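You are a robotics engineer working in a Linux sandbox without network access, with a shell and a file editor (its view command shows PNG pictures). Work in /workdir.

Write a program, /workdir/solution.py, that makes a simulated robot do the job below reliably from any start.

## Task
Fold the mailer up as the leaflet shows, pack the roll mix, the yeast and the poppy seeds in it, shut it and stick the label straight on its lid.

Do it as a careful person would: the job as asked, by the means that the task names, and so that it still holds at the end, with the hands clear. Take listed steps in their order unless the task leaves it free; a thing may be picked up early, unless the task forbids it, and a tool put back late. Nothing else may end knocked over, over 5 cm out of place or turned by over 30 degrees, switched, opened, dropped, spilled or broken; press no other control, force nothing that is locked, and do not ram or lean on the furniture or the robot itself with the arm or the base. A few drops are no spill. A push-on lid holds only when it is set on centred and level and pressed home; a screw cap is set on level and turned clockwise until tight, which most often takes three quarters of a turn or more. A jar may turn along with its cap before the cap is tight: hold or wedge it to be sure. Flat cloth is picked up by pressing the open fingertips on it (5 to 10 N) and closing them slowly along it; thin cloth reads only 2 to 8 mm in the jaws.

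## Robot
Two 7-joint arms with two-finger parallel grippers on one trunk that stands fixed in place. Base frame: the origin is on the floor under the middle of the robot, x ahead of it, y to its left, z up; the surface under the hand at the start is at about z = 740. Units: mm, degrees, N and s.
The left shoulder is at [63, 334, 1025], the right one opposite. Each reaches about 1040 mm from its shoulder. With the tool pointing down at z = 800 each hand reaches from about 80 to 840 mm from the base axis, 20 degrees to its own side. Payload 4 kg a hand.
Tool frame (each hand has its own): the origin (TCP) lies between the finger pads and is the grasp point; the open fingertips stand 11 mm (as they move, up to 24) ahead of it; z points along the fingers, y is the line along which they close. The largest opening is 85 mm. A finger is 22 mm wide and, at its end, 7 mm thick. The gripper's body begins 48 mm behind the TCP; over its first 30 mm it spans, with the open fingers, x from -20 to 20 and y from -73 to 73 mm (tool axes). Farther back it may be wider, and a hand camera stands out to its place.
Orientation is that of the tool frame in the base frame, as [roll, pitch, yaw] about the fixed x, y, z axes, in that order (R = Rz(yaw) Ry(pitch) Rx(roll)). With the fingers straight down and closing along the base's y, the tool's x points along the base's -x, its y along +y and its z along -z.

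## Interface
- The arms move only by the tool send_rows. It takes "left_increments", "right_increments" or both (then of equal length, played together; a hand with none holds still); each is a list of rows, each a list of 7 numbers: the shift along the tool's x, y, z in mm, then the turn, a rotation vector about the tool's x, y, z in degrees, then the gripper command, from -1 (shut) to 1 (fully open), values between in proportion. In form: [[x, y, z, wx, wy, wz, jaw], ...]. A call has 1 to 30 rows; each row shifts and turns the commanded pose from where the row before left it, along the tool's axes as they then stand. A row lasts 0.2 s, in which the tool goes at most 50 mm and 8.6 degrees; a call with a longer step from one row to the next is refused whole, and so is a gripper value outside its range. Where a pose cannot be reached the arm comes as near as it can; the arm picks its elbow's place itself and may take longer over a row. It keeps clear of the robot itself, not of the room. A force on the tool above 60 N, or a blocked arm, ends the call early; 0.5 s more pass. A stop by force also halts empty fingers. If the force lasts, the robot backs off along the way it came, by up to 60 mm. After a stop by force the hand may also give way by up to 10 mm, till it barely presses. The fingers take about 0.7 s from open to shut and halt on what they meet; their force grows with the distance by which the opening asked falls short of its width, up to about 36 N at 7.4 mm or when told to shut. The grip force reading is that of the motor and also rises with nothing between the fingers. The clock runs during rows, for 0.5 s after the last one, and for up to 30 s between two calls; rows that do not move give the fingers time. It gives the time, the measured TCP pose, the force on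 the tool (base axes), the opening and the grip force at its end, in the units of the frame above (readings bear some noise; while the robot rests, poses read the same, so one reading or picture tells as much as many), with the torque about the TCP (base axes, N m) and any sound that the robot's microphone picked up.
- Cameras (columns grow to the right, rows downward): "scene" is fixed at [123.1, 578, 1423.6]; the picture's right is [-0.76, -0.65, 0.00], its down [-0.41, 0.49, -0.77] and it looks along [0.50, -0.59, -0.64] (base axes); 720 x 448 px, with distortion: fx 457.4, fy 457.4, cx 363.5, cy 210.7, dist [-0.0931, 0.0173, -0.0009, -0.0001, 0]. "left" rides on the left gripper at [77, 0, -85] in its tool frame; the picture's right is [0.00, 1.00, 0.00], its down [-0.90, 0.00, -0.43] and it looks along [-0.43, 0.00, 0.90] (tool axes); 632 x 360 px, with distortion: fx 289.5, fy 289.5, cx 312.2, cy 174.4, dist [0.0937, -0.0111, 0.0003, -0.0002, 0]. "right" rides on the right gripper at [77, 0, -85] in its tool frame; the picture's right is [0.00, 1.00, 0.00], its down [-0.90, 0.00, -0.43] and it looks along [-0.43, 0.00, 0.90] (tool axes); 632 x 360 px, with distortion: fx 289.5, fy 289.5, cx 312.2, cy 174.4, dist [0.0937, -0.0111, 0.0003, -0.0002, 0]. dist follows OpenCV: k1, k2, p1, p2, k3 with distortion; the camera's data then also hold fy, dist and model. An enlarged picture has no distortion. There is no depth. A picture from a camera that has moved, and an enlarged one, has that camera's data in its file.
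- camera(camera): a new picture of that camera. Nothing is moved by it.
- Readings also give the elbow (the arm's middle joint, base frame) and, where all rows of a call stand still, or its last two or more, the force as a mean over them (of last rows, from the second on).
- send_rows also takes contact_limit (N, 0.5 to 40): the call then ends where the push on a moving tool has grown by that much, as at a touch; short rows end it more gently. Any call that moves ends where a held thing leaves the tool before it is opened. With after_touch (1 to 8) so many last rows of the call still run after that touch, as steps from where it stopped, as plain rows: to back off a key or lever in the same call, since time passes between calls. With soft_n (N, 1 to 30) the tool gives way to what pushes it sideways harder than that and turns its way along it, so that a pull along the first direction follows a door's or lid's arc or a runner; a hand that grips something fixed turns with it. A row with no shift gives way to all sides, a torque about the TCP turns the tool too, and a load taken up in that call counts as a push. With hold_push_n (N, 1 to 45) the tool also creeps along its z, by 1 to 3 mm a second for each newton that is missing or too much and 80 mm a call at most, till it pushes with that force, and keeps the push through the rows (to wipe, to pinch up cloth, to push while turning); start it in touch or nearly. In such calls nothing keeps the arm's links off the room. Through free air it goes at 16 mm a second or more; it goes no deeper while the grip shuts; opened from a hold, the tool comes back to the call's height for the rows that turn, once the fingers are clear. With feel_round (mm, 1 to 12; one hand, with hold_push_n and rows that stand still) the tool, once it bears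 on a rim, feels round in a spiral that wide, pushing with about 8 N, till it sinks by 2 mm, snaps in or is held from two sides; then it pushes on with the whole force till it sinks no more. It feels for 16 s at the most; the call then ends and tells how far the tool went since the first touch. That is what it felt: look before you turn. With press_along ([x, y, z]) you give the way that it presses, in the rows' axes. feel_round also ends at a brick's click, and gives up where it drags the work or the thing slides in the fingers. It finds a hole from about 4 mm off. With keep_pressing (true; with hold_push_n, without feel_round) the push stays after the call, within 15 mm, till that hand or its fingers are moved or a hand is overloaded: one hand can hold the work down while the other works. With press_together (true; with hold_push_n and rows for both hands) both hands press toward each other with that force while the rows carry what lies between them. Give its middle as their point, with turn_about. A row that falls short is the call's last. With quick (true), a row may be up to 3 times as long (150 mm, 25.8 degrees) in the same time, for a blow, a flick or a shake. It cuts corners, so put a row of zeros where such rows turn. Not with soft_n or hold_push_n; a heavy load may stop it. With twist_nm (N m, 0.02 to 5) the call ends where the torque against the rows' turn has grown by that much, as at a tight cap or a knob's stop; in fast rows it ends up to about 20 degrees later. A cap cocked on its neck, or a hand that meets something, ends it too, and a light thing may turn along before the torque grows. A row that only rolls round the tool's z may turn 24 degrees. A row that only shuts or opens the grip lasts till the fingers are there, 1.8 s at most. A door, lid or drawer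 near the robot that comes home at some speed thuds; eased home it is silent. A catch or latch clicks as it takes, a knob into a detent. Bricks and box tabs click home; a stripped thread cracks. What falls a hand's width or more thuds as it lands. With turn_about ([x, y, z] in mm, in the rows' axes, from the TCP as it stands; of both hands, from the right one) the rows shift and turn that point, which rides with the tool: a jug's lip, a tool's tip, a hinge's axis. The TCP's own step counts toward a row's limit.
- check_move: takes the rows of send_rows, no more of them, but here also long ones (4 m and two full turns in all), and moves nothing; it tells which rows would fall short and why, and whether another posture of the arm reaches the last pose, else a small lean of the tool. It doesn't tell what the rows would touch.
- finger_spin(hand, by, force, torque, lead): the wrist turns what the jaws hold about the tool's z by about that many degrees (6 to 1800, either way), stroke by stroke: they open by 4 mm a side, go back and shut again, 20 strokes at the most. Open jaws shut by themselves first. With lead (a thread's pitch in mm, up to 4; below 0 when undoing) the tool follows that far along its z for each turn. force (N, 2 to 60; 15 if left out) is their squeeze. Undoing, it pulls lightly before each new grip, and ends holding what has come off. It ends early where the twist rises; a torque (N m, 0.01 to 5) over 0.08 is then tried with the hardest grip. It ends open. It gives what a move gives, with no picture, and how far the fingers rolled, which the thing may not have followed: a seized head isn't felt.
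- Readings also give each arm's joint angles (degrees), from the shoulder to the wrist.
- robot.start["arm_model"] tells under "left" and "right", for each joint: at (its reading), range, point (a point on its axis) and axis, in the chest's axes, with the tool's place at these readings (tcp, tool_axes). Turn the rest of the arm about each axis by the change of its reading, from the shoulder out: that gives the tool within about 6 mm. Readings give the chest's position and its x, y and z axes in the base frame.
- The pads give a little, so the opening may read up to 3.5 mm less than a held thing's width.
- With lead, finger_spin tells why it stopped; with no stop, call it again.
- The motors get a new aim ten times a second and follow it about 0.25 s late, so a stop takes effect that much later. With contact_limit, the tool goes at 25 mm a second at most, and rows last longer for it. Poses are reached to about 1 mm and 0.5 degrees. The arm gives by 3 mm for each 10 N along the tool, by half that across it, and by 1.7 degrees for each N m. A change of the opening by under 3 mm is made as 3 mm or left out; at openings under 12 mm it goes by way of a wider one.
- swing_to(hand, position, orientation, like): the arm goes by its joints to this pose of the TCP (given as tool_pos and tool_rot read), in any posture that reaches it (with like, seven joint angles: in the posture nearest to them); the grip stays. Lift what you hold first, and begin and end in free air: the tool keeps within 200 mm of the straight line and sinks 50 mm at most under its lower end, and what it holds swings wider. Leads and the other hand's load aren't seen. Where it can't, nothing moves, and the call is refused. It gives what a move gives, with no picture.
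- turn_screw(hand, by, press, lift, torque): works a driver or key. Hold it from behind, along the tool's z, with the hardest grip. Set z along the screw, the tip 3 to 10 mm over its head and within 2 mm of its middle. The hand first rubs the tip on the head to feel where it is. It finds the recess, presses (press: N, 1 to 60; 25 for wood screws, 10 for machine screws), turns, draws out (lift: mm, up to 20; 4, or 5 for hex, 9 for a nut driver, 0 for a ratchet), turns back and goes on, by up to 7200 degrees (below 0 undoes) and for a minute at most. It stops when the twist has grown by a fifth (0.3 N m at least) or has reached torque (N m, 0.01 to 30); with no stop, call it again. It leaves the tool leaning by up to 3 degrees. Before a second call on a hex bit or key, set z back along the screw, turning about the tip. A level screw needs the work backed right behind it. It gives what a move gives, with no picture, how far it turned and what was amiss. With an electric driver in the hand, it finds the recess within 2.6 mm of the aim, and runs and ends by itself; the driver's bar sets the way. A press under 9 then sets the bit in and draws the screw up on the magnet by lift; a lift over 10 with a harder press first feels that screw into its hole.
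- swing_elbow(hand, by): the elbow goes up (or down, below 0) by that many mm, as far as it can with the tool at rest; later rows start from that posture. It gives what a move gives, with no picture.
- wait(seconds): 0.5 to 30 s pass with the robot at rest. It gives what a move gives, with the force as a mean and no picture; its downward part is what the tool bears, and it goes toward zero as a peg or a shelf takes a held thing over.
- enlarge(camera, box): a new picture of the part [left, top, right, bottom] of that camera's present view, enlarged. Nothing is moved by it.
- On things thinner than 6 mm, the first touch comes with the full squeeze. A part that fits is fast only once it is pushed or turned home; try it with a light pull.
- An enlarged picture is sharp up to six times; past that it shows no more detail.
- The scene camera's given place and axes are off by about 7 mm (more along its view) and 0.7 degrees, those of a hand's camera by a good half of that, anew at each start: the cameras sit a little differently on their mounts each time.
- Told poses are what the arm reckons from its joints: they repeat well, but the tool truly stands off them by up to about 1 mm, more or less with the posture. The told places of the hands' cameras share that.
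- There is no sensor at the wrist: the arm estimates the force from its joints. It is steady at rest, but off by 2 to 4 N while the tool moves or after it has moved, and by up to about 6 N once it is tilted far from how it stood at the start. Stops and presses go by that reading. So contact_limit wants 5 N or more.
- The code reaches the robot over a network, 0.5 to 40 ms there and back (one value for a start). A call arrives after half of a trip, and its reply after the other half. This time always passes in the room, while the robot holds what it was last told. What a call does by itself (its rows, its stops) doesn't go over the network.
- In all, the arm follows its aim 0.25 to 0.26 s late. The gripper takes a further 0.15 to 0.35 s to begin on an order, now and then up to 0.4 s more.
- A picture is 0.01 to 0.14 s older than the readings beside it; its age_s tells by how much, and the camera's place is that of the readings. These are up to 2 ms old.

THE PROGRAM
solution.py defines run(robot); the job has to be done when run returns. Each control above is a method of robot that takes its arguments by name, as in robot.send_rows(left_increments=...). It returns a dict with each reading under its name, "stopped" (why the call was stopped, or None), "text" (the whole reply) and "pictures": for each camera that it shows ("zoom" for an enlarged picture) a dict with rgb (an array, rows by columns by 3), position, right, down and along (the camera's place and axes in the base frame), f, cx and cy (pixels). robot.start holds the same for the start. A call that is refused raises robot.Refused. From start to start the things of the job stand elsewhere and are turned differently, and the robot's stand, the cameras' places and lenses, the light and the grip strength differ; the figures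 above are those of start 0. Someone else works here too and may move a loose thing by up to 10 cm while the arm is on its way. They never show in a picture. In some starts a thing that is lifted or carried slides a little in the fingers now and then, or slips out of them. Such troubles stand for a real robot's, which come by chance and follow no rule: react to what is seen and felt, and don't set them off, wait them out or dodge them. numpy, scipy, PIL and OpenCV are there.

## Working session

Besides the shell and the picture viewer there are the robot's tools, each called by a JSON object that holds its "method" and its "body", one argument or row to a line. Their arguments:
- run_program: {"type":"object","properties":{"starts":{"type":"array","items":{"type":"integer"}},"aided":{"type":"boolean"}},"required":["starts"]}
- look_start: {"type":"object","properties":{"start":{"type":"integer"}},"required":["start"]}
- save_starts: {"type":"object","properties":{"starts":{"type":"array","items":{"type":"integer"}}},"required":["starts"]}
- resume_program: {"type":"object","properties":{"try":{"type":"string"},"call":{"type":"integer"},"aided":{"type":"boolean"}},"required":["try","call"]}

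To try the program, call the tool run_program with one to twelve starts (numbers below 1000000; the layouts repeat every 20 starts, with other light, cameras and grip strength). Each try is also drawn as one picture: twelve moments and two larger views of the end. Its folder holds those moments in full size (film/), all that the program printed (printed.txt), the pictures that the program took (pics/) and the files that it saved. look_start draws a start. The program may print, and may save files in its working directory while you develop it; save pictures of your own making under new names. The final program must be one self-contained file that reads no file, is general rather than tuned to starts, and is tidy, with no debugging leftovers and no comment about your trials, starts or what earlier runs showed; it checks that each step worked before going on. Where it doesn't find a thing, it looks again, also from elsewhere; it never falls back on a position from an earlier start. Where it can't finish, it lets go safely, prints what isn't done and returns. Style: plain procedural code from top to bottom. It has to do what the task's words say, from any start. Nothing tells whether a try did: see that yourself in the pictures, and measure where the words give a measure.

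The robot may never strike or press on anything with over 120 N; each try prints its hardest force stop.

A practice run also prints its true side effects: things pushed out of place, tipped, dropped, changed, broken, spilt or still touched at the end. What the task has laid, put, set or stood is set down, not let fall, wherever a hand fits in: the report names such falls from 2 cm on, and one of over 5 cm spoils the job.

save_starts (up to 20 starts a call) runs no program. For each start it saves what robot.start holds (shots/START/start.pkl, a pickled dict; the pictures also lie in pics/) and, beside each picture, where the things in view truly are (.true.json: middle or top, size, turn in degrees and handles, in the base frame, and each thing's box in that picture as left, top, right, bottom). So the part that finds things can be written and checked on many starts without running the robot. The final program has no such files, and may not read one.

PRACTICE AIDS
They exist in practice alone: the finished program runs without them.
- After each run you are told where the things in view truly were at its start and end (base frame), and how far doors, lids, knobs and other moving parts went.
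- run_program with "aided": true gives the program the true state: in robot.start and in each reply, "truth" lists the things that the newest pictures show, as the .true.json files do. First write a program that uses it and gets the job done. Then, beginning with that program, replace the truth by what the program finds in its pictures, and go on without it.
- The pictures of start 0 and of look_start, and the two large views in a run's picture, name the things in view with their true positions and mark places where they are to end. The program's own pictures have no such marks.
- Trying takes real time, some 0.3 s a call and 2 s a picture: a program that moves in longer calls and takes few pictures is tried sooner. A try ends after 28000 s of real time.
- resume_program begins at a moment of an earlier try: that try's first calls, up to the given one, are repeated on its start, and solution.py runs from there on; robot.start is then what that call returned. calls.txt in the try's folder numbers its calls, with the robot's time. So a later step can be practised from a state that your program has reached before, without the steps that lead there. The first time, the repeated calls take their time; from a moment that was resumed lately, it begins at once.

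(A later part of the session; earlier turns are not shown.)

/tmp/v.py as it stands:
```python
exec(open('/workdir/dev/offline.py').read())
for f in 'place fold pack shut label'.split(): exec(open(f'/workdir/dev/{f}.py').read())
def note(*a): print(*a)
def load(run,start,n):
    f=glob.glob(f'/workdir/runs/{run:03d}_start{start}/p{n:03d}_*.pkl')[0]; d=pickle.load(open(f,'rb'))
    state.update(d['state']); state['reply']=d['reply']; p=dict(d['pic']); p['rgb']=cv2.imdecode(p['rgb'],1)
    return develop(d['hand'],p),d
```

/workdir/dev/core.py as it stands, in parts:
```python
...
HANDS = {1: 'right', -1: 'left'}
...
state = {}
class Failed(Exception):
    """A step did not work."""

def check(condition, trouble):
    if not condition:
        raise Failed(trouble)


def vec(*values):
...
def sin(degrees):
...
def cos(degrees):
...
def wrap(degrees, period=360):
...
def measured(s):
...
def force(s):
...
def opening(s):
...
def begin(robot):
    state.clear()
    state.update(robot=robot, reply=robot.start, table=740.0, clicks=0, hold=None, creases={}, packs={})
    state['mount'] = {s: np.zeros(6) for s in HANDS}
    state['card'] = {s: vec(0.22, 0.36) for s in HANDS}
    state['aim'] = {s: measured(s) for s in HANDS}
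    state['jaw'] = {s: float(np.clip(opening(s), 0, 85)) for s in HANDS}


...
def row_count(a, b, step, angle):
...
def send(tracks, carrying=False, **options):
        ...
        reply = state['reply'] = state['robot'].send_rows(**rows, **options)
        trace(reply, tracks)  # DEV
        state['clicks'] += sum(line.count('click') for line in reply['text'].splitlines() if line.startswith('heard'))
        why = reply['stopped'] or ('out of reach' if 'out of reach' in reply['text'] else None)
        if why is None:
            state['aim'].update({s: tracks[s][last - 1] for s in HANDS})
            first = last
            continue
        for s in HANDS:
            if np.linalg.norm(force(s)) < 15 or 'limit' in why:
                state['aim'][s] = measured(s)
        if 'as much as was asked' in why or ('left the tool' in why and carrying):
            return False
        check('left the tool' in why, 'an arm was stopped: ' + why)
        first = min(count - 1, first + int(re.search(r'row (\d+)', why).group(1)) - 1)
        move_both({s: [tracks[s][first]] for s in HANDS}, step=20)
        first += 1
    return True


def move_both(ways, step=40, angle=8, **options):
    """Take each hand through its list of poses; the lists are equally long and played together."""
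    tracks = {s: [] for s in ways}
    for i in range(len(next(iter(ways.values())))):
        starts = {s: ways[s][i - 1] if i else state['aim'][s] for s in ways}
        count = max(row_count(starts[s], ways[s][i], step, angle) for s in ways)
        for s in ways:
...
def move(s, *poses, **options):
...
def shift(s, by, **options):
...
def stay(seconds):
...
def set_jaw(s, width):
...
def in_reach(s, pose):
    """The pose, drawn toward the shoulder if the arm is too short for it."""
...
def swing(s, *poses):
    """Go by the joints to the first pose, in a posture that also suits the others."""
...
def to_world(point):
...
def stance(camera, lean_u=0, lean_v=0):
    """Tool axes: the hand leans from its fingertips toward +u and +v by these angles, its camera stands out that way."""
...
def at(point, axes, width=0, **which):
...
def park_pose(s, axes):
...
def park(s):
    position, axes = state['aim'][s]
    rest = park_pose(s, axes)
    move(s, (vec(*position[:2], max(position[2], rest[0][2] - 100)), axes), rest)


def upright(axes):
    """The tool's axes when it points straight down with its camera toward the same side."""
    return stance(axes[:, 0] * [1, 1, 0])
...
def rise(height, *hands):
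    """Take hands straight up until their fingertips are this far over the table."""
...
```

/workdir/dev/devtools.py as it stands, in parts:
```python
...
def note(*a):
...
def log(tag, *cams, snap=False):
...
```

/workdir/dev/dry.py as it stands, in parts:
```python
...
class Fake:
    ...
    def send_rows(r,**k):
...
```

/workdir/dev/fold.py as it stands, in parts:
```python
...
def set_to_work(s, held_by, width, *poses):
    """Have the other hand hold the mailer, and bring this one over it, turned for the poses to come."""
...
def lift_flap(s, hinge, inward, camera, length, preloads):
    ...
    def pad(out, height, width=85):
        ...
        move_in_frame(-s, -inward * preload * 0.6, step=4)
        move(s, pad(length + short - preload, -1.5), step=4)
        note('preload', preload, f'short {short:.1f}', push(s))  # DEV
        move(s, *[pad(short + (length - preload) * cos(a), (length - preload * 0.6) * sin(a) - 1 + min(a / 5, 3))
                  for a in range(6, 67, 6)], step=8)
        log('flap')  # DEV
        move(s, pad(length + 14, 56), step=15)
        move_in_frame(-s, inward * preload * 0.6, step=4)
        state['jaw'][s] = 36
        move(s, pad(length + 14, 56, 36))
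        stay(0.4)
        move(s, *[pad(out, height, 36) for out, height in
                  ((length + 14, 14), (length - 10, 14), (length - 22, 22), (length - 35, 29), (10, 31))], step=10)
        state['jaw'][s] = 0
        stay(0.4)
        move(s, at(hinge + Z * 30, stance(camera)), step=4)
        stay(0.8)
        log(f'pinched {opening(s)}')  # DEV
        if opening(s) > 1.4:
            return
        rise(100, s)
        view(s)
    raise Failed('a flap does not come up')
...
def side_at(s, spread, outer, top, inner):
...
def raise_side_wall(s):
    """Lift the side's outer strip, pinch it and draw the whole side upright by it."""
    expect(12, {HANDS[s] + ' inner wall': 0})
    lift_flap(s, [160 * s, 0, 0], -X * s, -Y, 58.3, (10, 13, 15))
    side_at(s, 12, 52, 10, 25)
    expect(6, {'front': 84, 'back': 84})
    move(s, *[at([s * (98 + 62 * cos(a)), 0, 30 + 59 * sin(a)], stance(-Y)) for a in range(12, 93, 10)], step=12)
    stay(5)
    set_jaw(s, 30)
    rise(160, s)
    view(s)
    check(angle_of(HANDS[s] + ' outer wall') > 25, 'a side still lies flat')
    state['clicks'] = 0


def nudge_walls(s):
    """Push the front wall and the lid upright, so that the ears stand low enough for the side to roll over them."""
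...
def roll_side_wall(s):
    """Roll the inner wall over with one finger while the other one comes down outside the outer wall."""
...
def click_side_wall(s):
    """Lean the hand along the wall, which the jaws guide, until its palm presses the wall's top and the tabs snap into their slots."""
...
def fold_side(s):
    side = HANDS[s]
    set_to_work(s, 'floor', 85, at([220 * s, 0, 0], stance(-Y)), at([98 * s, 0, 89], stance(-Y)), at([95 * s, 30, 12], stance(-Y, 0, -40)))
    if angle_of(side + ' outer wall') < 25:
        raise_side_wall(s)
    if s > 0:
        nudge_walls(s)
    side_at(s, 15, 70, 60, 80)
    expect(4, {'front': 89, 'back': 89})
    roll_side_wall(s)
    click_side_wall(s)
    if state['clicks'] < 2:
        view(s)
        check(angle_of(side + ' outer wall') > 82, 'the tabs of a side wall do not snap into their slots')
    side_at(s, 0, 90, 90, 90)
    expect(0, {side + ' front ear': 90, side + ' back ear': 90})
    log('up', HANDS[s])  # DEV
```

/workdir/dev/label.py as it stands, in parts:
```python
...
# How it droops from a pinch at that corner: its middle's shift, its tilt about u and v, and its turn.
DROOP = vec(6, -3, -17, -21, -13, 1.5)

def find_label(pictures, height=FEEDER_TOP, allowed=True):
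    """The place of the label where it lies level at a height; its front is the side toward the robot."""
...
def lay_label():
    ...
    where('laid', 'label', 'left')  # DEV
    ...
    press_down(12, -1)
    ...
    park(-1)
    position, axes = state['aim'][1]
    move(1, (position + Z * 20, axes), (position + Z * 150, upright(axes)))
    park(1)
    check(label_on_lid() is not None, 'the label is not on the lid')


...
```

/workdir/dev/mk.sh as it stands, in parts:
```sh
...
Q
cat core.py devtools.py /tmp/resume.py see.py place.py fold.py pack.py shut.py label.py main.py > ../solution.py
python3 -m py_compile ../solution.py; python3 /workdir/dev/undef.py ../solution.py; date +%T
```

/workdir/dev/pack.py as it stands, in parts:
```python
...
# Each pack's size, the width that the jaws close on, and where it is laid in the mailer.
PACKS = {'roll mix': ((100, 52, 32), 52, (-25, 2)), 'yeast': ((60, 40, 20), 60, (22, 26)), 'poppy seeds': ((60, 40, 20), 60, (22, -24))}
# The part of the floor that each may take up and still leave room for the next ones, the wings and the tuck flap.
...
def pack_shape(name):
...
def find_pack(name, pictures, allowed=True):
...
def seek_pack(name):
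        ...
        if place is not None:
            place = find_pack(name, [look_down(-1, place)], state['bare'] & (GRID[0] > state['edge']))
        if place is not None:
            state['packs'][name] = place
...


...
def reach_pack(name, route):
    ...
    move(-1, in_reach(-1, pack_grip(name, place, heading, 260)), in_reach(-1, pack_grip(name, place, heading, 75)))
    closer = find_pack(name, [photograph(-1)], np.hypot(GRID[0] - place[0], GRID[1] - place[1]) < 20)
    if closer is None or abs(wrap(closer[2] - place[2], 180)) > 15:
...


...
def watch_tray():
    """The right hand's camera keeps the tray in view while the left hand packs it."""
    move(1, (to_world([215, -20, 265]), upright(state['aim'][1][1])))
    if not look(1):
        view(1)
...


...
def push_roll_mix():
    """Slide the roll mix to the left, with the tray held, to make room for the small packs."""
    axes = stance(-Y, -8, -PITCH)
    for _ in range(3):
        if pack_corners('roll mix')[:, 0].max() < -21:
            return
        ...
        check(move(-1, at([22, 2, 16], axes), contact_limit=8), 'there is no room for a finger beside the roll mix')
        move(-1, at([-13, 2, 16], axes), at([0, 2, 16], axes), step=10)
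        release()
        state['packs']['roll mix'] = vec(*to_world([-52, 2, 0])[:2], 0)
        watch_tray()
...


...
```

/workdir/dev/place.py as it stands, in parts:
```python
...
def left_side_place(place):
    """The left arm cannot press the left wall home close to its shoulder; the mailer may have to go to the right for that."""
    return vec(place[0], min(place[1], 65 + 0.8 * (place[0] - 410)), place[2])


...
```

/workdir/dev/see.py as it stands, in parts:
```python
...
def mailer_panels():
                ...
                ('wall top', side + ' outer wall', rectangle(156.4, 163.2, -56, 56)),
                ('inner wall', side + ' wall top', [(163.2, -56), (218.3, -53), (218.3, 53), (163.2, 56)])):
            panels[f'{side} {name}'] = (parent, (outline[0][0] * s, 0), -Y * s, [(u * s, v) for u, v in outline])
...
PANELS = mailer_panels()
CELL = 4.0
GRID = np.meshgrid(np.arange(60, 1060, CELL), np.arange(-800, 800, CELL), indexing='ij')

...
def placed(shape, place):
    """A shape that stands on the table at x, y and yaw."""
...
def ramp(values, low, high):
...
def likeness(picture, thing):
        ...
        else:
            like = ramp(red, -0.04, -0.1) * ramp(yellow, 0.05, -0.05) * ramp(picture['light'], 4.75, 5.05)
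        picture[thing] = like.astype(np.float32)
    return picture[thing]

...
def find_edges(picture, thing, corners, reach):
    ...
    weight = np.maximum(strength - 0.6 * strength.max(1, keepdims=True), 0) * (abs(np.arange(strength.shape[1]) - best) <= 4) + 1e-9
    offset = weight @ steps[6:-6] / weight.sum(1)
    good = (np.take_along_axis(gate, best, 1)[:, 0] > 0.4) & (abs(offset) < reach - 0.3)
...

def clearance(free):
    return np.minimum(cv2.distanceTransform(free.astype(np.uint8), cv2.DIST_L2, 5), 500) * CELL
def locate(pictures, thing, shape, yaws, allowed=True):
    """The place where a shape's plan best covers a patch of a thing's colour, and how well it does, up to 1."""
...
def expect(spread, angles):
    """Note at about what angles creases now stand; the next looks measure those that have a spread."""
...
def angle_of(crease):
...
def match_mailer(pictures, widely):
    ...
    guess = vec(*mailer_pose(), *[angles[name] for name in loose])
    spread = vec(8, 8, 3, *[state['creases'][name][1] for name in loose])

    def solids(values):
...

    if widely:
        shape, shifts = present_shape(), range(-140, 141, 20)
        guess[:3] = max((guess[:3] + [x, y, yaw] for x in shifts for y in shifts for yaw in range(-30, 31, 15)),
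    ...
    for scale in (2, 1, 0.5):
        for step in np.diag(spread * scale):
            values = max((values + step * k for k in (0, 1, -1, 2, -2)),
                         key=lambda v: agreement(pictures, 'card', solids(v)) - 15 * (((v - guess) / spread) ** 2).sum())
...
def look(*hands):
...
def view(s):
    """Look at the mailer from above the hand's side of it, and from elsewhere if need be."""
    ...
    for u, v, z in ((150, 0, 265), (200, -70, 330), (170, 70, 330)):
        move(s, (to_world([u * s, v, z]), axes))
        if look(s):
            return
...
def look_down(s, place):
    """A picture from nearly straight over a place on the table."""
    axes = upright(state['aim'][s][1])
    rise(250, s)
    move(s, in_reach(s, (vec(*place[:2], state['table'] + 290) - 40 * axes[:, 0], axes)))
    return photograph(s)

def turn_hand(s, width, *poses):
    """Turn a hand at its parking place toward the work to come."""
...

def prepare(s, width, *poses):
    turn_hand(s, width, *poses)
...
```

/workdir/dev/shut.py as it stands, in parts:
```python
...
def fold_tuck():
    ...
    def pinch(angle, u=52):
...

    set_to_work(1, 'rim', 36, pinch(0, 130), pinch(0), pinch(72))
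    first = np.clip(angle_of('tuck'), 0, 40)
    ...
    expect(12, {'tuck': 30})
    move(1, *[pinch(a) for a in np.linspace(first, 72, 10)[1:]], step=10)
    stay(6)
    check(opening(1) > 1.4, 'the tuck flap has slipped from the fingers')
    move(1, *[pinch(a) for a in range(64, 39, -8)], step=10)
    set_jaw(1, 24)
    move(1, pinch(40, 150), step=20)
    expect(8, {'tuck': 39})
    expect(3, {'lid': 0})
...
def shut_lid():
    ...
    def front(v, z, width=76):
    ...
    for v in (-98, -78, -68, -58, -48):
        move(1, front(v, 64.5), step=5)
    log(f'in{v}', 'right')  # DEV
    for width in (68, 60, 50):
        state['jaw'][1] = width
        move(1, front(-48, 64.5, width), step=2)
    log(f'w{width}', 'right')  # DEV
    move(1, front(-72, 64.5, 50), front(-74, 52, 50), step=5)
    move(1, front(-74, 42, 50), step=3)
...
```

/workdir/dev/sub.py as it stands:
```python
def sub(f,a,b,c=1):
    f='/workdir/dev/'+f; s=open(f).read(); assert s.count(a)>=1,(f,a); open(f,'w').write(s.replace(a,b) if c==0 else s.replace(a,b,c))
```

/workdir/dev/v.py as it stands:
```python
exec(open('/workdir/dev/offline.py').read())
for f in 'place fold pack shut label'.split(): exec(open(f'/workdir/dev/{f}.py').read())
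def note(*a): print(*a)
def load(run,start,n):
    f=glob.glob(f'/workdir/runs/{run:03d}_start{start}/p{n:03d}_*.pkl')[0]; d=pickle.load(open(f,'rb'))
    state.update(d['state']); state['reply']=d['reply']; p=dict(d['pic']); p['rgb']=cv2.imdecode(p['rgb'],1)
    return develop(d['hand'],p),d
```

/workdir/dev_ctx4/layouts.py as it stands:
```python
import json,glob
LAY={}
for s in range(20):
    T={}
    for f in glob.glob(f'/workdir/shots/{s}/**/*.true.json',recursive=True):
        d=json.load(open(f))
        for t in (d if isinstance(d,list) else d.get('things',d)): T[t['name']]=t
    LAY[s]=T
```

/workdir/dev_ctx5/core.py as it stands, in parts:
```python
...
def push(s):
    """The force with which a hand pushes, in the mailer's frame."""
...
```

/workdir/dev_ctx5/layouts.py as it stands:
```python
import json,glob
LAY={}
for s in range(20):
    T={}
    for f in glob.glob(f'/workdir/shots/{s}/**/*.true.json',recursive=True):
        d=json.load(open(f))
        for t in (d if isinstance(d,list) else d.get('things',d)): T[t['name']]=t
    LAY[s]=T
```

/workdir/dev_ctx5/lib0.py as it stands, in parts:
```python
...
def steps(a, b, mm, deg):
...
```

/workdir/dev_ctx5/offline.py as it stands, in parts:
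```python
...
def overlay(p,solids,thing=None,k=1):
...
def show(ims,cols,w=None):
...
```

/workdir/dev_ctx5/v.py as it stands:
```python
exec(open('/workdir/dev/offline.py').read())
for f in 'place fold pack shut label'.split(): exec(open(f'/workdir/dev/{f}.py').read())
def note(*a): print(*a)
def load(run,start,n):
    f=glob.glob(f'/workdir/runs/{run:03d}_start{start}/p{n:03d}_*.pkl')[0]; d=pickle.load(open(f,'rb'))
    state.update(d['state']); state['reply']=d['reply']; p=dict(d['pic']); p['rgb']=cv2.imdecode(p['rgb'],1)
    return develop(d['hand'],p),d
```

```bash
cd /workdir/dev; python3 - <<'E'
from sub import sub
sub('see.py',"[(163.2, -56), (218.3, -53), (218.3, 53), (163.2, 56)]","[(163.2, -56), (219.3, -53), (219.3, 53), (163.2, 56)]")
sub('see.py',"offset = weight @ steps[6:-6] / weight.sum(1)","offset = weight @ steps[6:-6] / weight.sum(1) - GLARE")
sub('see.py',"CELL = 4.0\n","# Light things look so many pixels larger all round than they are.\nGLARE = 0.5\nCELL = 4.0\n")
E
cat > /tmp/t.py <<'E'
exec(open('/workdir/dev/v.py').read())
np.set_printoptions(suppress=True,precision=1,linewidth=200)
import re,sys
R=[]
def found_note(thing,place,score,matched,doubt): R.append((place,score,matched))
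ims=[]
for s in (7,11,12,13,14,17,19):
    out=[]
    for l in open(f'/workdir/runs/054_start{s}/log.txt'):
        m=re.match(r'\d+ find p(\d+) (roll mix|yeast|poppy seeds) .* z(19|13) ',l)
        if not m: continue
        p,d=load(54,s,int(m.group(1))); n=m.group(2); t=d['truth'][n]
        find_pack(n,[p],np.hypot(GRID[0]-t['centre'][0],GRID[1]-t['centre'][1])<100)
        pl,sc,ma=R[-1]; e=pl[:2]-t['centre'][:2]; out.append(f"{m.group(1)}{n[0]} {e} {wrap(pl[2]-t['yaw'],180):.0f} {sc:.2f} {ma:.2f}")
        if np.hypot(*e)>4.5: ims.append(overlay(p,placed(pack_shape(n),pl),n))
    print(s,' | '.join(out))
if ims: show(ims[:4],2,600)
E
python3 /tmp/t.py
```

```text
7 43r [-0.9 -1.9] 0 0.84 1.00 | 47r [-1.2 -2.2] 0 0.82 1.00 | 53y [ 0.5 -2.6] 0 0.98 1.00 | 59p [ 1.  -2.8] 1 0.86 0.55
11 45r [0.9 2.3] -0 0.77 1.00 | 49r [1.1 1.7] 0 0.73 1.00 | 55y [2.1 1.5] -0 0.94 1.00 | 61p [1.9 1.1] -1 0.83 0.74
12 56r [ 1.9 -1.4] -0 0.77 0.84 | 60r [ 9.4 -0.8] -0 0.69 0.76 | 66y [ 3.3 -1.4] 0 0.95 1.00 | 72p [ 3.7 -1.6] 0 0.81 0.69
13 47r [ 0.8 -1.3] 0 0.75 0.98 | 51r [ 1.2 -0.5] -0 0.70 0.87 | 57y [ 1.9 -0.4] -0 0.96 1.00 | 63p [ 2.1 -0.6] 1 0.89 0.93
14 
17 38r [1.9 1. ] -0 0.64 0.85 | 39r [ 0. 31.] 53 0.18 0.00 | 42r [ 0.8 -8.5] 3 0.45 0.24 | 43r [-1.8  2. ] 0 0.76 0.48 | 47r [7.5 1.8] -0 0.64 0.65 | 53y [2.7 1.4] 1 0.93 1.00 | 59p [3.  1.1] 3 0.81 0.74
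19 45r [-1.3 -0.8] 1 0.69 0.99 | 49r [-1.6 -0.6] 0 0.69 1.00 | 55y [-0.8 -0.4] -0 0.91 1.00 | 61p [-0.1  0.7] 1 0.81 0.62
```

```bash
cd /workdir; cp -r dev dev_ctx6; cd dev; python3 - <<'E'
from sub import sub
# --- send: small shortfalls are passed over
sub('core.py','''        for s in HANDS:
            if np.linalg.norm(force(s)) < 15 or 'limit' in why:
                state['aim'][s] = measured(s)
        if 'as much as was asked' in why or ('left the tool' in why and carrying):
            return False
        check('left the tool' in why, 'an arm was stopped: ' + why)
        first = min(count - 1, first + int(re.search(r'row (\\d+)', why).group(1)) - 1)
        move_both({s: [tracks[s][first]] for s in HANDS}, step=20)
        first += 1
    return True
''','''        for s in HANDS:
            if np.linalg.norm(force(s)) < 15 or 'limit' in why:
                state['aim'][s] = measured(s)
        if 'as much as was asked' in why or ('left the tool' in why and carrying):
            return False
        check('left the tool' in why or why == 'out of reach', 'an arm was stopped: ' + why)
        first = min(count - 1, first + int(re.search(r'row (\\d+)', reply['stopped'] or reply['text']).group(1)) - 1)
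        if why == 'out of reach':
            for s, name in HANDS.items():
                if name + ' hand out of reach' in reply['text']:
                    state['aim'][s] = measured(s)
                    check(row_count(measured(s), tracks[s][first], 12, 3.5) == 1, f'the {name} hand cannot reach a pose')
            first += 1
        if first < count and not move_both({s: [tracks[s][first]] for s in HANDS}, step=30, carrying=carrying, **options):
            return False
        first += 1
    return True
''')
sub('core.py','''    move(s, (vec(*position[:2], max(position[2], rest[0][2] - 100)), axes), rest)
''','''    try:
        move(s, (vec(*position[:2], max(position[2], rest[0][2] - 100)), axes), rest)
    except Failed:
        swing(s, rest)
''')
sub('see.py','''            like = ramp(red, -0.04, -0.1) * ramp(yellow, 0.05, -0.05) * ramp(picture['light'], 4.75, 5.05)
''','''            like = ramp(red, -0.04, -0.1) * ramp(yellow, 0.05, -0.05) * ramp(picture['light'], 4.75, 5.05)
            like = cv2.morphologyEx(like.astype(np.float32), cv2.MORPH_CLOSE, np.ones((7, 7)))
''')
sub('see.py','''    spread = vec(8, 8, 3, *[state['creases'][name][1] for name in loose])
''','''    held = state['hold'] is not None
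    spread = vec(*((3, 3, 1.5) if held else (8, 8, 3)), *[state['creases'][name][1] for name in loose])
''')
sub('see.py','''    if widely:
''','''    if widely and not held:
''')
sub('see.py','''        for step in np.diag(spread * scale):
''','''        for step in np.diag(spread * scale)[3 * held:]:
''')
sub('see.py','''        move(s, (to_world([u * s, v, z]), axes))
        if look(s):''','''        hover(s, (to_world([u * s, v, z]), axes))
        if look(s):''')
sub('see.py','''    rise(250, s)
    move(s, in_reach(s, (vec(*place[:2], state['table'] + 290) - 40 * axes[:, 0], axes)))
''','''    rise(130, s)
    hover(s, (vec(*state['aim'][s][0][:2], state['table'] + 275), axes), in_reach(s, (vec(*place[:2], state['table'] + 290), axes)))
''')
sub('see.py','''def prepare(s''','''def hover(s, *poses):
    """Go through free air; where the joints come to their ends on the way, turn the hand round first."""
    try:
        move(s, *poses)
    except Failed:
        turn_hand(s, state['jaw'][s], poses[-1])
        move(s, poses[-1])


def prepare(s''')
E
cat > /tmp/t.py <<'E'
exec(open('/workdir/dev/v.py').read())
np.set_printoptions(suppress=True,precision=1,linewidth=200)
import re,sys
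R=[]
def found_note(thing,place,score,matched,doubt): R.append((place,score,matched))
O={}
for s in (0,7,11,12,13,14,17,19):
    for l in open(f'/workdir/runs/054_start{s}/log.txt'):
        m=re.match(r'\d+ find p(\d+) (roll mix|yeast|poppy seeds|label) .* z(\d+) ',l)
        if not m or int(m.group(1))<7: continue
        p,d=load(54,s,int(m.group(1))); n=m.group(2); t=d['truth'][n]; near=np.hypot(GRID[0]-t['centre'][0],GRID[1]-t['centre'][1])
        if n=='label': find_label([p],75 if int(m.group(3))>70 else 60.5,near<100)
        else: find_pack(n,[p],near<100)
        pl,sc,ma=R[-1]; e=np.hypot(*(pl[:2]-t['centre'][:2]))
        other=0
        if n=='roll mix': other=locate([p],n,pack_shape(n),range(-90,90,6),near>120)[1]
        O.setdefault((n,m.group(3)),[]).append((sc,ma,e,abs(wrap(pl[2]-t['yaw'],90)),other))
        if e>4.5 or sc<.7: print(s,m.group(1),n,round(e),round(sc,2),round(ma,2))
for k,v in O.items(): print(k,len(v),'med',np.median(v,0).round(2).tolist(),'min',np.min(v,0)[:2].round(2).tolist(),'max',np.max(v,0)[2:].round(2).tolist())
E
python3 /tmp/t.py
```

```text
0 45 roll mix 6 0.86 0.82
7 79 label 99 0.0 0.0
11 81 label 747 0.0 0.0
11 85 label 2 0.68 1.0
11 86 label 2 0.69 1.0
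11 90 label 1 0.67 1.0
12 52 roll mix 5 0.86 0.59
12 60 roll mix 9 0.74 0.78
12 90 label 94 0.0 0.0
17 39 roll mix 31 0.18 0.0
17 42 roll mix 8 0.47 0.24
17 47 roll mix 8 0.72 0.67
17 56 poppy seeds 5 0.9 0.5
17 80 label 27 0.0 0.0
17 87 label 3 0.7 1.0
19 81 label 31 0.0 0.0
19 85 label 1 0.7 1.0
19 88 label 1 0.7 1.0
('yeast', '10') 34 med [0.92, 1.0, 1.73, 0.28, 0.0] min [0.78, 0.48] max [3.57, 1.5, 0.0]
('roll mix', '16') 39 med [0.88, 1.0, 2.21, 0.25, 0.61] min [0.81, 0.43] max [5.22, 1.28, 0.77]
('poppy seeds', '10') 25 med [0.91, 0.88, 2.4, 0.8, 0.0] min [0.87, 0.48] max [4.55, 2.83, 0.0]
('roll mix', '19') 17 med [0.78, 0.86, 2.59, 0.3, 0.57] min [0.18, 0.0] max [31.0, 37.0, 0.74]
('yeast', '13') 7 med [0.95, 1.0, 2.62, 0.35, 0.0] min [0.91, 1.0] max [3.56, 0.62, 0.0]
('poppy seeds', '13') 6 med [0.82, 0.71, 2.63, 0.88, 0.0] min [0.81, 0.55] max [4.04, 3.24, 0.0]
('label', '75') 15 med [0.84, 1.0, 1.52, 0.52, 0.0] min [0.0, 0.0] max [747.41, 44.0, 0.0]
('label', '59') 10 med [0.7, 1.0, 1.65, 0.44, 0.0] min [0.67, 1.0] max [2.53, 0.83, 0.0]
('label', '60') 2 med [0.73, 1.0, 1.92, 0.17, 0.0] min [0.73, 1.0] max [2.07, 0.18, 0.0]
```

```bash
cd /workdir/dev; python3 - <<'E'
from sub import sub
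sub('core.py','''def check(condition, trouble):''','''class OutOfReach(Failed):
    """An arm's joints came to their ends."""


def check(condition, trouble):''')
sub('core.py','''                    check(row_count(measured(s), tracks[s][first], 12, 3.5) == 1, f'the {name} hand cannot reach a pose')
''','''                    if row_count(measured(s), tracks[s][first], 12, 3.5) > 1:
                        raise OutOfReach(f'the {name} hand cannot reach a pose')
''')
sub('core.py','''        move(s, (vec(*position[:2], max(position[2], rest[0][2] - 100)), axes), rest)
    except Failed:''','''        move(s, (vec(*position[:2], max(position[2], state['table'] + 210)), axes), rest)
    except OutOfReach:''')
sub('see.py','''    except Failed:
        turn_hand''','''    except OutOfReach:
        turn_hand''')
sub('main.py','''            rise(250, s)
''','')
# --- fold
sub('fold.py','''        state['jaw'][s] = 36
        move(s, pad(length + 14, 56, 36))
        stay(0.4)
        move(s, *[pad(out, height, 36) for out, height in
                  ((length + 14, 14), (length - 10, 14), (length - 22, 22), (length - 35, 29), (10, 31))], step=10)
        state['jaw'][s] = 0
''','''        state['jaw'][s] = 60
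        move(s, pad(length + 12, 56, 60))
        move(s, pad(length + 12, 10, 60), *[pad(length * cos(a), length * sin(a) - 11, 60) for a in (21, 28, 36, 44, 50)],
             pad(24, 33, 60), step=10)
        log('second')  # DEV
        state['jaw'][s] = 36
        move(s, pad(10, 31, 36), step=6)
        state['jaw'][s] = 0
''')
sub('fold.py','''    side_at(s, 12, 52, 10, 25)
    expect(6, {'front': 84, 'back': 84})
    move(s, *[at([s * (98 + 62 * cos(a)), 0, 30 + 59 * sin(a)], stance(-Y)) for a in range(12, 93, 10)], step=12)
    stay(5)
    set_jaw(s, 30)
    rise(160, s)
    view(s)
    check(angle_of(HANDS[s] + ' outer wall') > 25, 'a side still lies flat')
    state['clicks'] = 0
''','''    side_at(s, 10, 5, 5, 35)
    expect(6, {'front': 84, 'back': 84})
    slack = 0
    for a in range(12, 93, 10):
        outward = vec(s * cos(a), 0, sin(a))
        move(s, at(vec(98 * s, 0, 30) + outward * [62, 0, 59] + outward * slack, stance(-Y)), step=12)
        slack = np.clip(slack + 0.7 * (measured(s)[0] - state['aim'][s][0]) @ state['frame'] @ outward, -15, 5)
        note('draw', a, f'{slack:.1f}', push(s), push(-s))  # DEV
    stay(5)
    check(opening(s) > 1.4, 'a side has slipped from the fingers')
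    side_at(s, 12, 52, 10, 25)
    state['raised'].add(s)
    state['clicks'] = 0
    set_jaw(s, 30)
    rise(160, s)
    log('raised', HANDS[s])  # DEV
''')
sub('fold.py','''    set_to_work(s, 'floor', 85, at([220 * s, 0, 0], stance(-Y)), at([98 * s, 0, 89], stance(-Y)), at([95 * s, 30, 12], stance(-Y, 0, -40)))
    if angle_of(side + ' outer wall') < 25:
        raise_side_wall(s)
    if s > 0:
        nudge_walls(s)
    side_at(s, 15, 70, 60, 80)
    expect(4, {'front': 89, 'back': 89})
    roll_side_wall(s)
    click_side_wall(s)
    if state['clicks'] < 2:
''','''    set_to_work(s, 'floor', 85, at([220 * s, 0, 0], stance(-Y)), at([98 * s, 0, 89], stance(-Y)), at([95 * s, 30, 12], stance(-Y, 0, -40)))
    if s not in state['raised']:
        raise_side_wall(s)
    if state['clicks'] < 2:
        if s > 0:
            nudge_walls(s)
        side_at(s, 15, 70, 60, 80)
        expect(4, {'front': 89, 'back': 89})
        roll_side_wall(s)
        click_side_wall(s)
    if state['clicks'] < 2:
''')
sub('core.py',"hold=None, creases={}, packs={})","hold=None, raised=set(), creases={}, packs={})")
sub('place.py',"65 + 0.8 * (place[0] - 410)","52 + 0.8 * (place[0] - 410)")
# --- pack
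sub('pack.py',"(22, 26)), 'poppy seeds': ((60, 40, 20), 60, (22, -24))","(23, 26)), 'poppy seeds': ((60, 40, 20), 60, (23, -24))")
sub('pack.py','''            place = find_pack(name, [look_down(-1, place)], state['bare'] & (GRID[0] > state['edge']))
''','''            place = find_pack(name, [look_down(-1, place)], state['bare'] & (GRID[0] > state['edge']) & around(place, 170))
''')
sub('pack.py',"np.hypot(GRID[0] - place[0], GRID[1] - place[1]) < 20)","around(place, 20))")
sub('see.py','''def clearance(free):''','''def around(place, radius):
    return np.hypot(GRID[0] - place[0], GRID[1] - place[1]) < radius


def clearance(free):''')
sub('pack.py','''    """Slide the roll mix to the left, with the tray held, to make room for the small packs."""''','''    """Slide the roll mix to the left, with the tray held: far enough for the small packs, but not under the lid's wing."""''')
sub('pack.py',".max() < -21:",".max() < -15:")
sub('pack.py',"at([-13, 2, 16], axes), at([0, 2, 16], axes)","at([-6.5, 2, 16], axes), at([6, 2, 16], axes)")
sub('pack.py',"to_world([-52, 2, 0])","to_world([-48, 2, 0])")
sub('pack.py','''    move(1, (to_world([215, -20, 265]), upright(state['aim'][1][1])))
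''','''    hover(1, (to_world([215, -20, 265]), upright(state['aim'][1][1])))
''')
# --- shut
sub('shut.py',"pinch(0), pinch(72))","pinch(0), pinch(84))")
sub('shut.py',"np.linspace(first, 72, 10)[1:]","np.linspace(first, 84, 12)[1:]")
sub('shut.py',"range(64, 39, -8)","range(76, 45, -10)")
sub('shut.py',"pinch(40, 150)","pinch(46, 150)")
sub('shut.py',"{'tuck': 39}","{'tuck': 47}")
sub('shut.py','''        move(1, front(v, 64.5), step=5)
''','''        move(1, front(v, 64.5), step=5)
        note('in', v, push(1), measured(1)[0] - state['aim'][1][0])  # DEV
        if (measured(1)[0] - state['aim'][1][0])[2] > 9:
            expect(15, {'lid': 40, 'tuck': 45})
            move(1, front(-98, 64.5), front(-85, 140), step=10)
            raise Failed('the tuck flap jams')
''')
# --- label
sub('label.py','''    position, axes = state['aim'][1]
    move(1, (position + Z * 20, axes), (position + Z * 150, upright(axes)))
    park(1)
''','''    shift(1, Z * 20)
    shift(1, vec(50, 0, 90))
    swing(1, park_pose(1, stance(-Y)))
''')
sub('label.py',"-21, -13, 1.5)","-21, -13, 0.3)")
E
cat > /workdir/solution.py <<'E'
import numpy as np
def run(robot):
    def go(rows):
        r=robot.send_rows(right_increments=rows); print(r['right_tool_pos'],r['right_tool_rot'],r['stopped'],[l for l in r['text'].split('\n') if 'reach' in l])
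    go([[-45,0,0,0,0,0,1]]*12)
    go([[0,0,0,0,0,0,1]])
    go([[40,0,0,0,0,0,1]])
    go([[40,0,0,0,0,0,1]])
E
```

```text
(no output)
```

{"method": "run_program", "body": {
  "starts": [0],
  "aided": true
}}

```text
start 0: the program ran to its end; ended at 5 s after 4 calls; force stops 0; side effects: none; picture: runs/055_start0/film.png
truly, at the start (base frame, mm): mailer middle [496.0, 42.0, 741.0], turned -88.0 degrees; roll mix middle [765.0, 245.0, 756.0], turned 35.0 degrees; mailer inside top [500.0, 43.0, 743.0], turned -88.0 degrees; yeast middle [458.0, 318.0, 750.0], turned -99.0 degrees; poppy seeds middle [640.0, 270.0, 750.0], turned -116.0 degrees; label middle [695.0, -220.0, 815.0], turned -124.0 degrees; mailer right inner wall middle [504.0, -149.0, 741.0], turned to 0.0 degrees (shut 90.0, open 0.0); mailer right wall top middle [503.0, -117.0, 741.0], turned to 0.0 degrees (shut 90.0, open 0.0); mailer right outer wall middle [501.0, -85.0, 741.0], turned to -0.0 degrees (shut 90.0, open 0.0); mailer right back ear middle [588.0, -75.0, 741.0], turned to 0.0 degrees (shut 90.0, open 0.0); mailer right front ear middle [414.0, -82.0, 741.0], turned to -0.0 degrees (shut 90.0, open 0.0); mailer left inner wall middle [489.0, 234.0, 741.0], turned to 0.0 degrees (shut 90.0, open 0.0); mailer right lid wing middle [676.0, -59.0, 741.0], turned to 0.0 degrees (shut 90.0, open 0.0); label feeder middle [724.0, -239.0, 777.0], turned -124.0 degrees; mailer left wall top middle [490.0, 202.0, 741.0], turned to 0.0 degrees (shut 90.0, open 0.0); mailer back wall middle [584.0, 46.0, 741.0], turned to -0.0 degrees (shut 90.0, open 0.0)
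truly, at the end (base frame, mm): mailer middle [496.0, 42.0, 741.0], turned -88.0 degrees; roll mix middle [765.0, 245.0, 756.0], turned 35.0 degrees; mailer inside top [500.0, 43.0, 743.0], turned -88.0 degrees; yeast middle [458.0, 318.0, 750.0], turned -99.0 degrees; poppy seeds middle [640.0, 270.0, 750.0], turned -116.0 degrees; label middle [695.0, -220.0, 815.0], turned -124.0 degrees; label feeder middle [724.0, -239.0, 777.0], turned -124.0 degrees; mailer right back ear middle [588.0, -75.0, 741.0], turned to 0.0 degrees (shut 90.0, open 0.0); mailer right lid wing middle [676.0, -59.0, 741.0], turned to 0.0 degrees (shut 90.0, open 0.0); mailer right inner wall middle [504.0, -149.0, 741.0], turned to 0.0 degrees (shut 90.0, open 0.0); mailer right wall top middle [503.0, -117.0, 741.0], turned to 0.0 degrees (shut 90.0, open 0.0); mailer right outer wall middle [501.0, -85.0, 741.0], turned to -0.0 degrees (shut 90.0, open 0.0); mailer left inner wall middle [489.0, 234.0, 741.0], turned to 0.0 degrees (shut 90.0, open 0.0); mailer left wall top middle [490.0, 202.0, 741.0], turned to 0.0 degrees (shut 90.0, open 0.0); mailer lid middle [671.0, 49.0, 741.0], turned to -0.0 degrees (shut 90.0, open 0.0); mailer back wall middle [584.0, 46.0, 741.0], turned to -0.0 degrees (shut 90.0, open 0.0)
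truly, parts that move: mailer right inner wall turns from 90 (shut) to 0 (open) degrees: 0 at the start, 0 to 0 on the way, 0 at the end; mailer right wall top turns from 90 (shut) to 0 (open) degrees: 0 at the start, 0 to 0 on the way, 0 at the end; mailer right outer wall turns from 90 (shut) to 0 (open) degrees: -0 at the start, -0 to -0 on the way, -0 at the end; mailer right back ear turns from 90 (shut) to 0 (open) degrees: 0 at the start, 0 to 0 on the way, 0 at the end; mailer right front ear turns from 90 (shut) to 0 (open) degrees: -0 at the start, -0 to -0 on the way, -0 at the end; mailer left inner wall turns from 90 (shut) to 0 (open) degrees: 0 at the start, 0 to 0 on the way, 0 at the end; mailer right lid wing turns from 90 (shut) to 0 (open) degrees: 0 at the start, 0 to 0 on the way, 0 at the end; mailer left wall top turns from 90 (shut) to 0 (open) degrees: 0 at the start, 0 to 0 on the way, 0 at the end
[723.2, -151.2, 981.5] [179.9, 0.3, -180.0] None ['right hand out of reach, approached as far as the arm can: row 5 (row 5: joint 4 at its end (1 is at the shoulder); short by 24.0 mm and 0.0 degrees)']
[723.2, -151.2, 981.7] [179.9, 0.3, -180.0] None []
[683.5, -151.1, 980.9] [179.9, 0.3, -180.0] None []
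[642.9, -151.4, 981.2] [179.9, 0.5, 180.0] None []
```

```bash
cd /workdir; dev/mk.sh; (python3 dev/dry.py 1 5 & python3 dev/dry.py 3 9; wait) 2>&1 | tail -20
```

```text
02:01:10
3 921 edge 310.0 | goal [455.  45. -90.] pi | heading 75 11.0
     {}
9 927 edge 262.0 | goal [410.  30. -90.] pi | heading 65 12.0
     {('fold_ears-1', 'l'): -1, ('fold_ears1', 'r'): 1, ('packpoppy seeds', 'l'): 2}
1 937 edge 174.0 | goal [410.  90. -90.] pi | heading 65 12.0
     {('fold_ears-1', 'l'): 0, ('packpoppy seeds', 'l'): 2}
5 891 edge 262.0 | goal [410.  30. -90.] pi | heading 65 12.0
     {('fold_ears-1', 'l'): -1, ('fold_ears1', 'r'): 1, ('packpoppy seeds', 'l'): 2}
```

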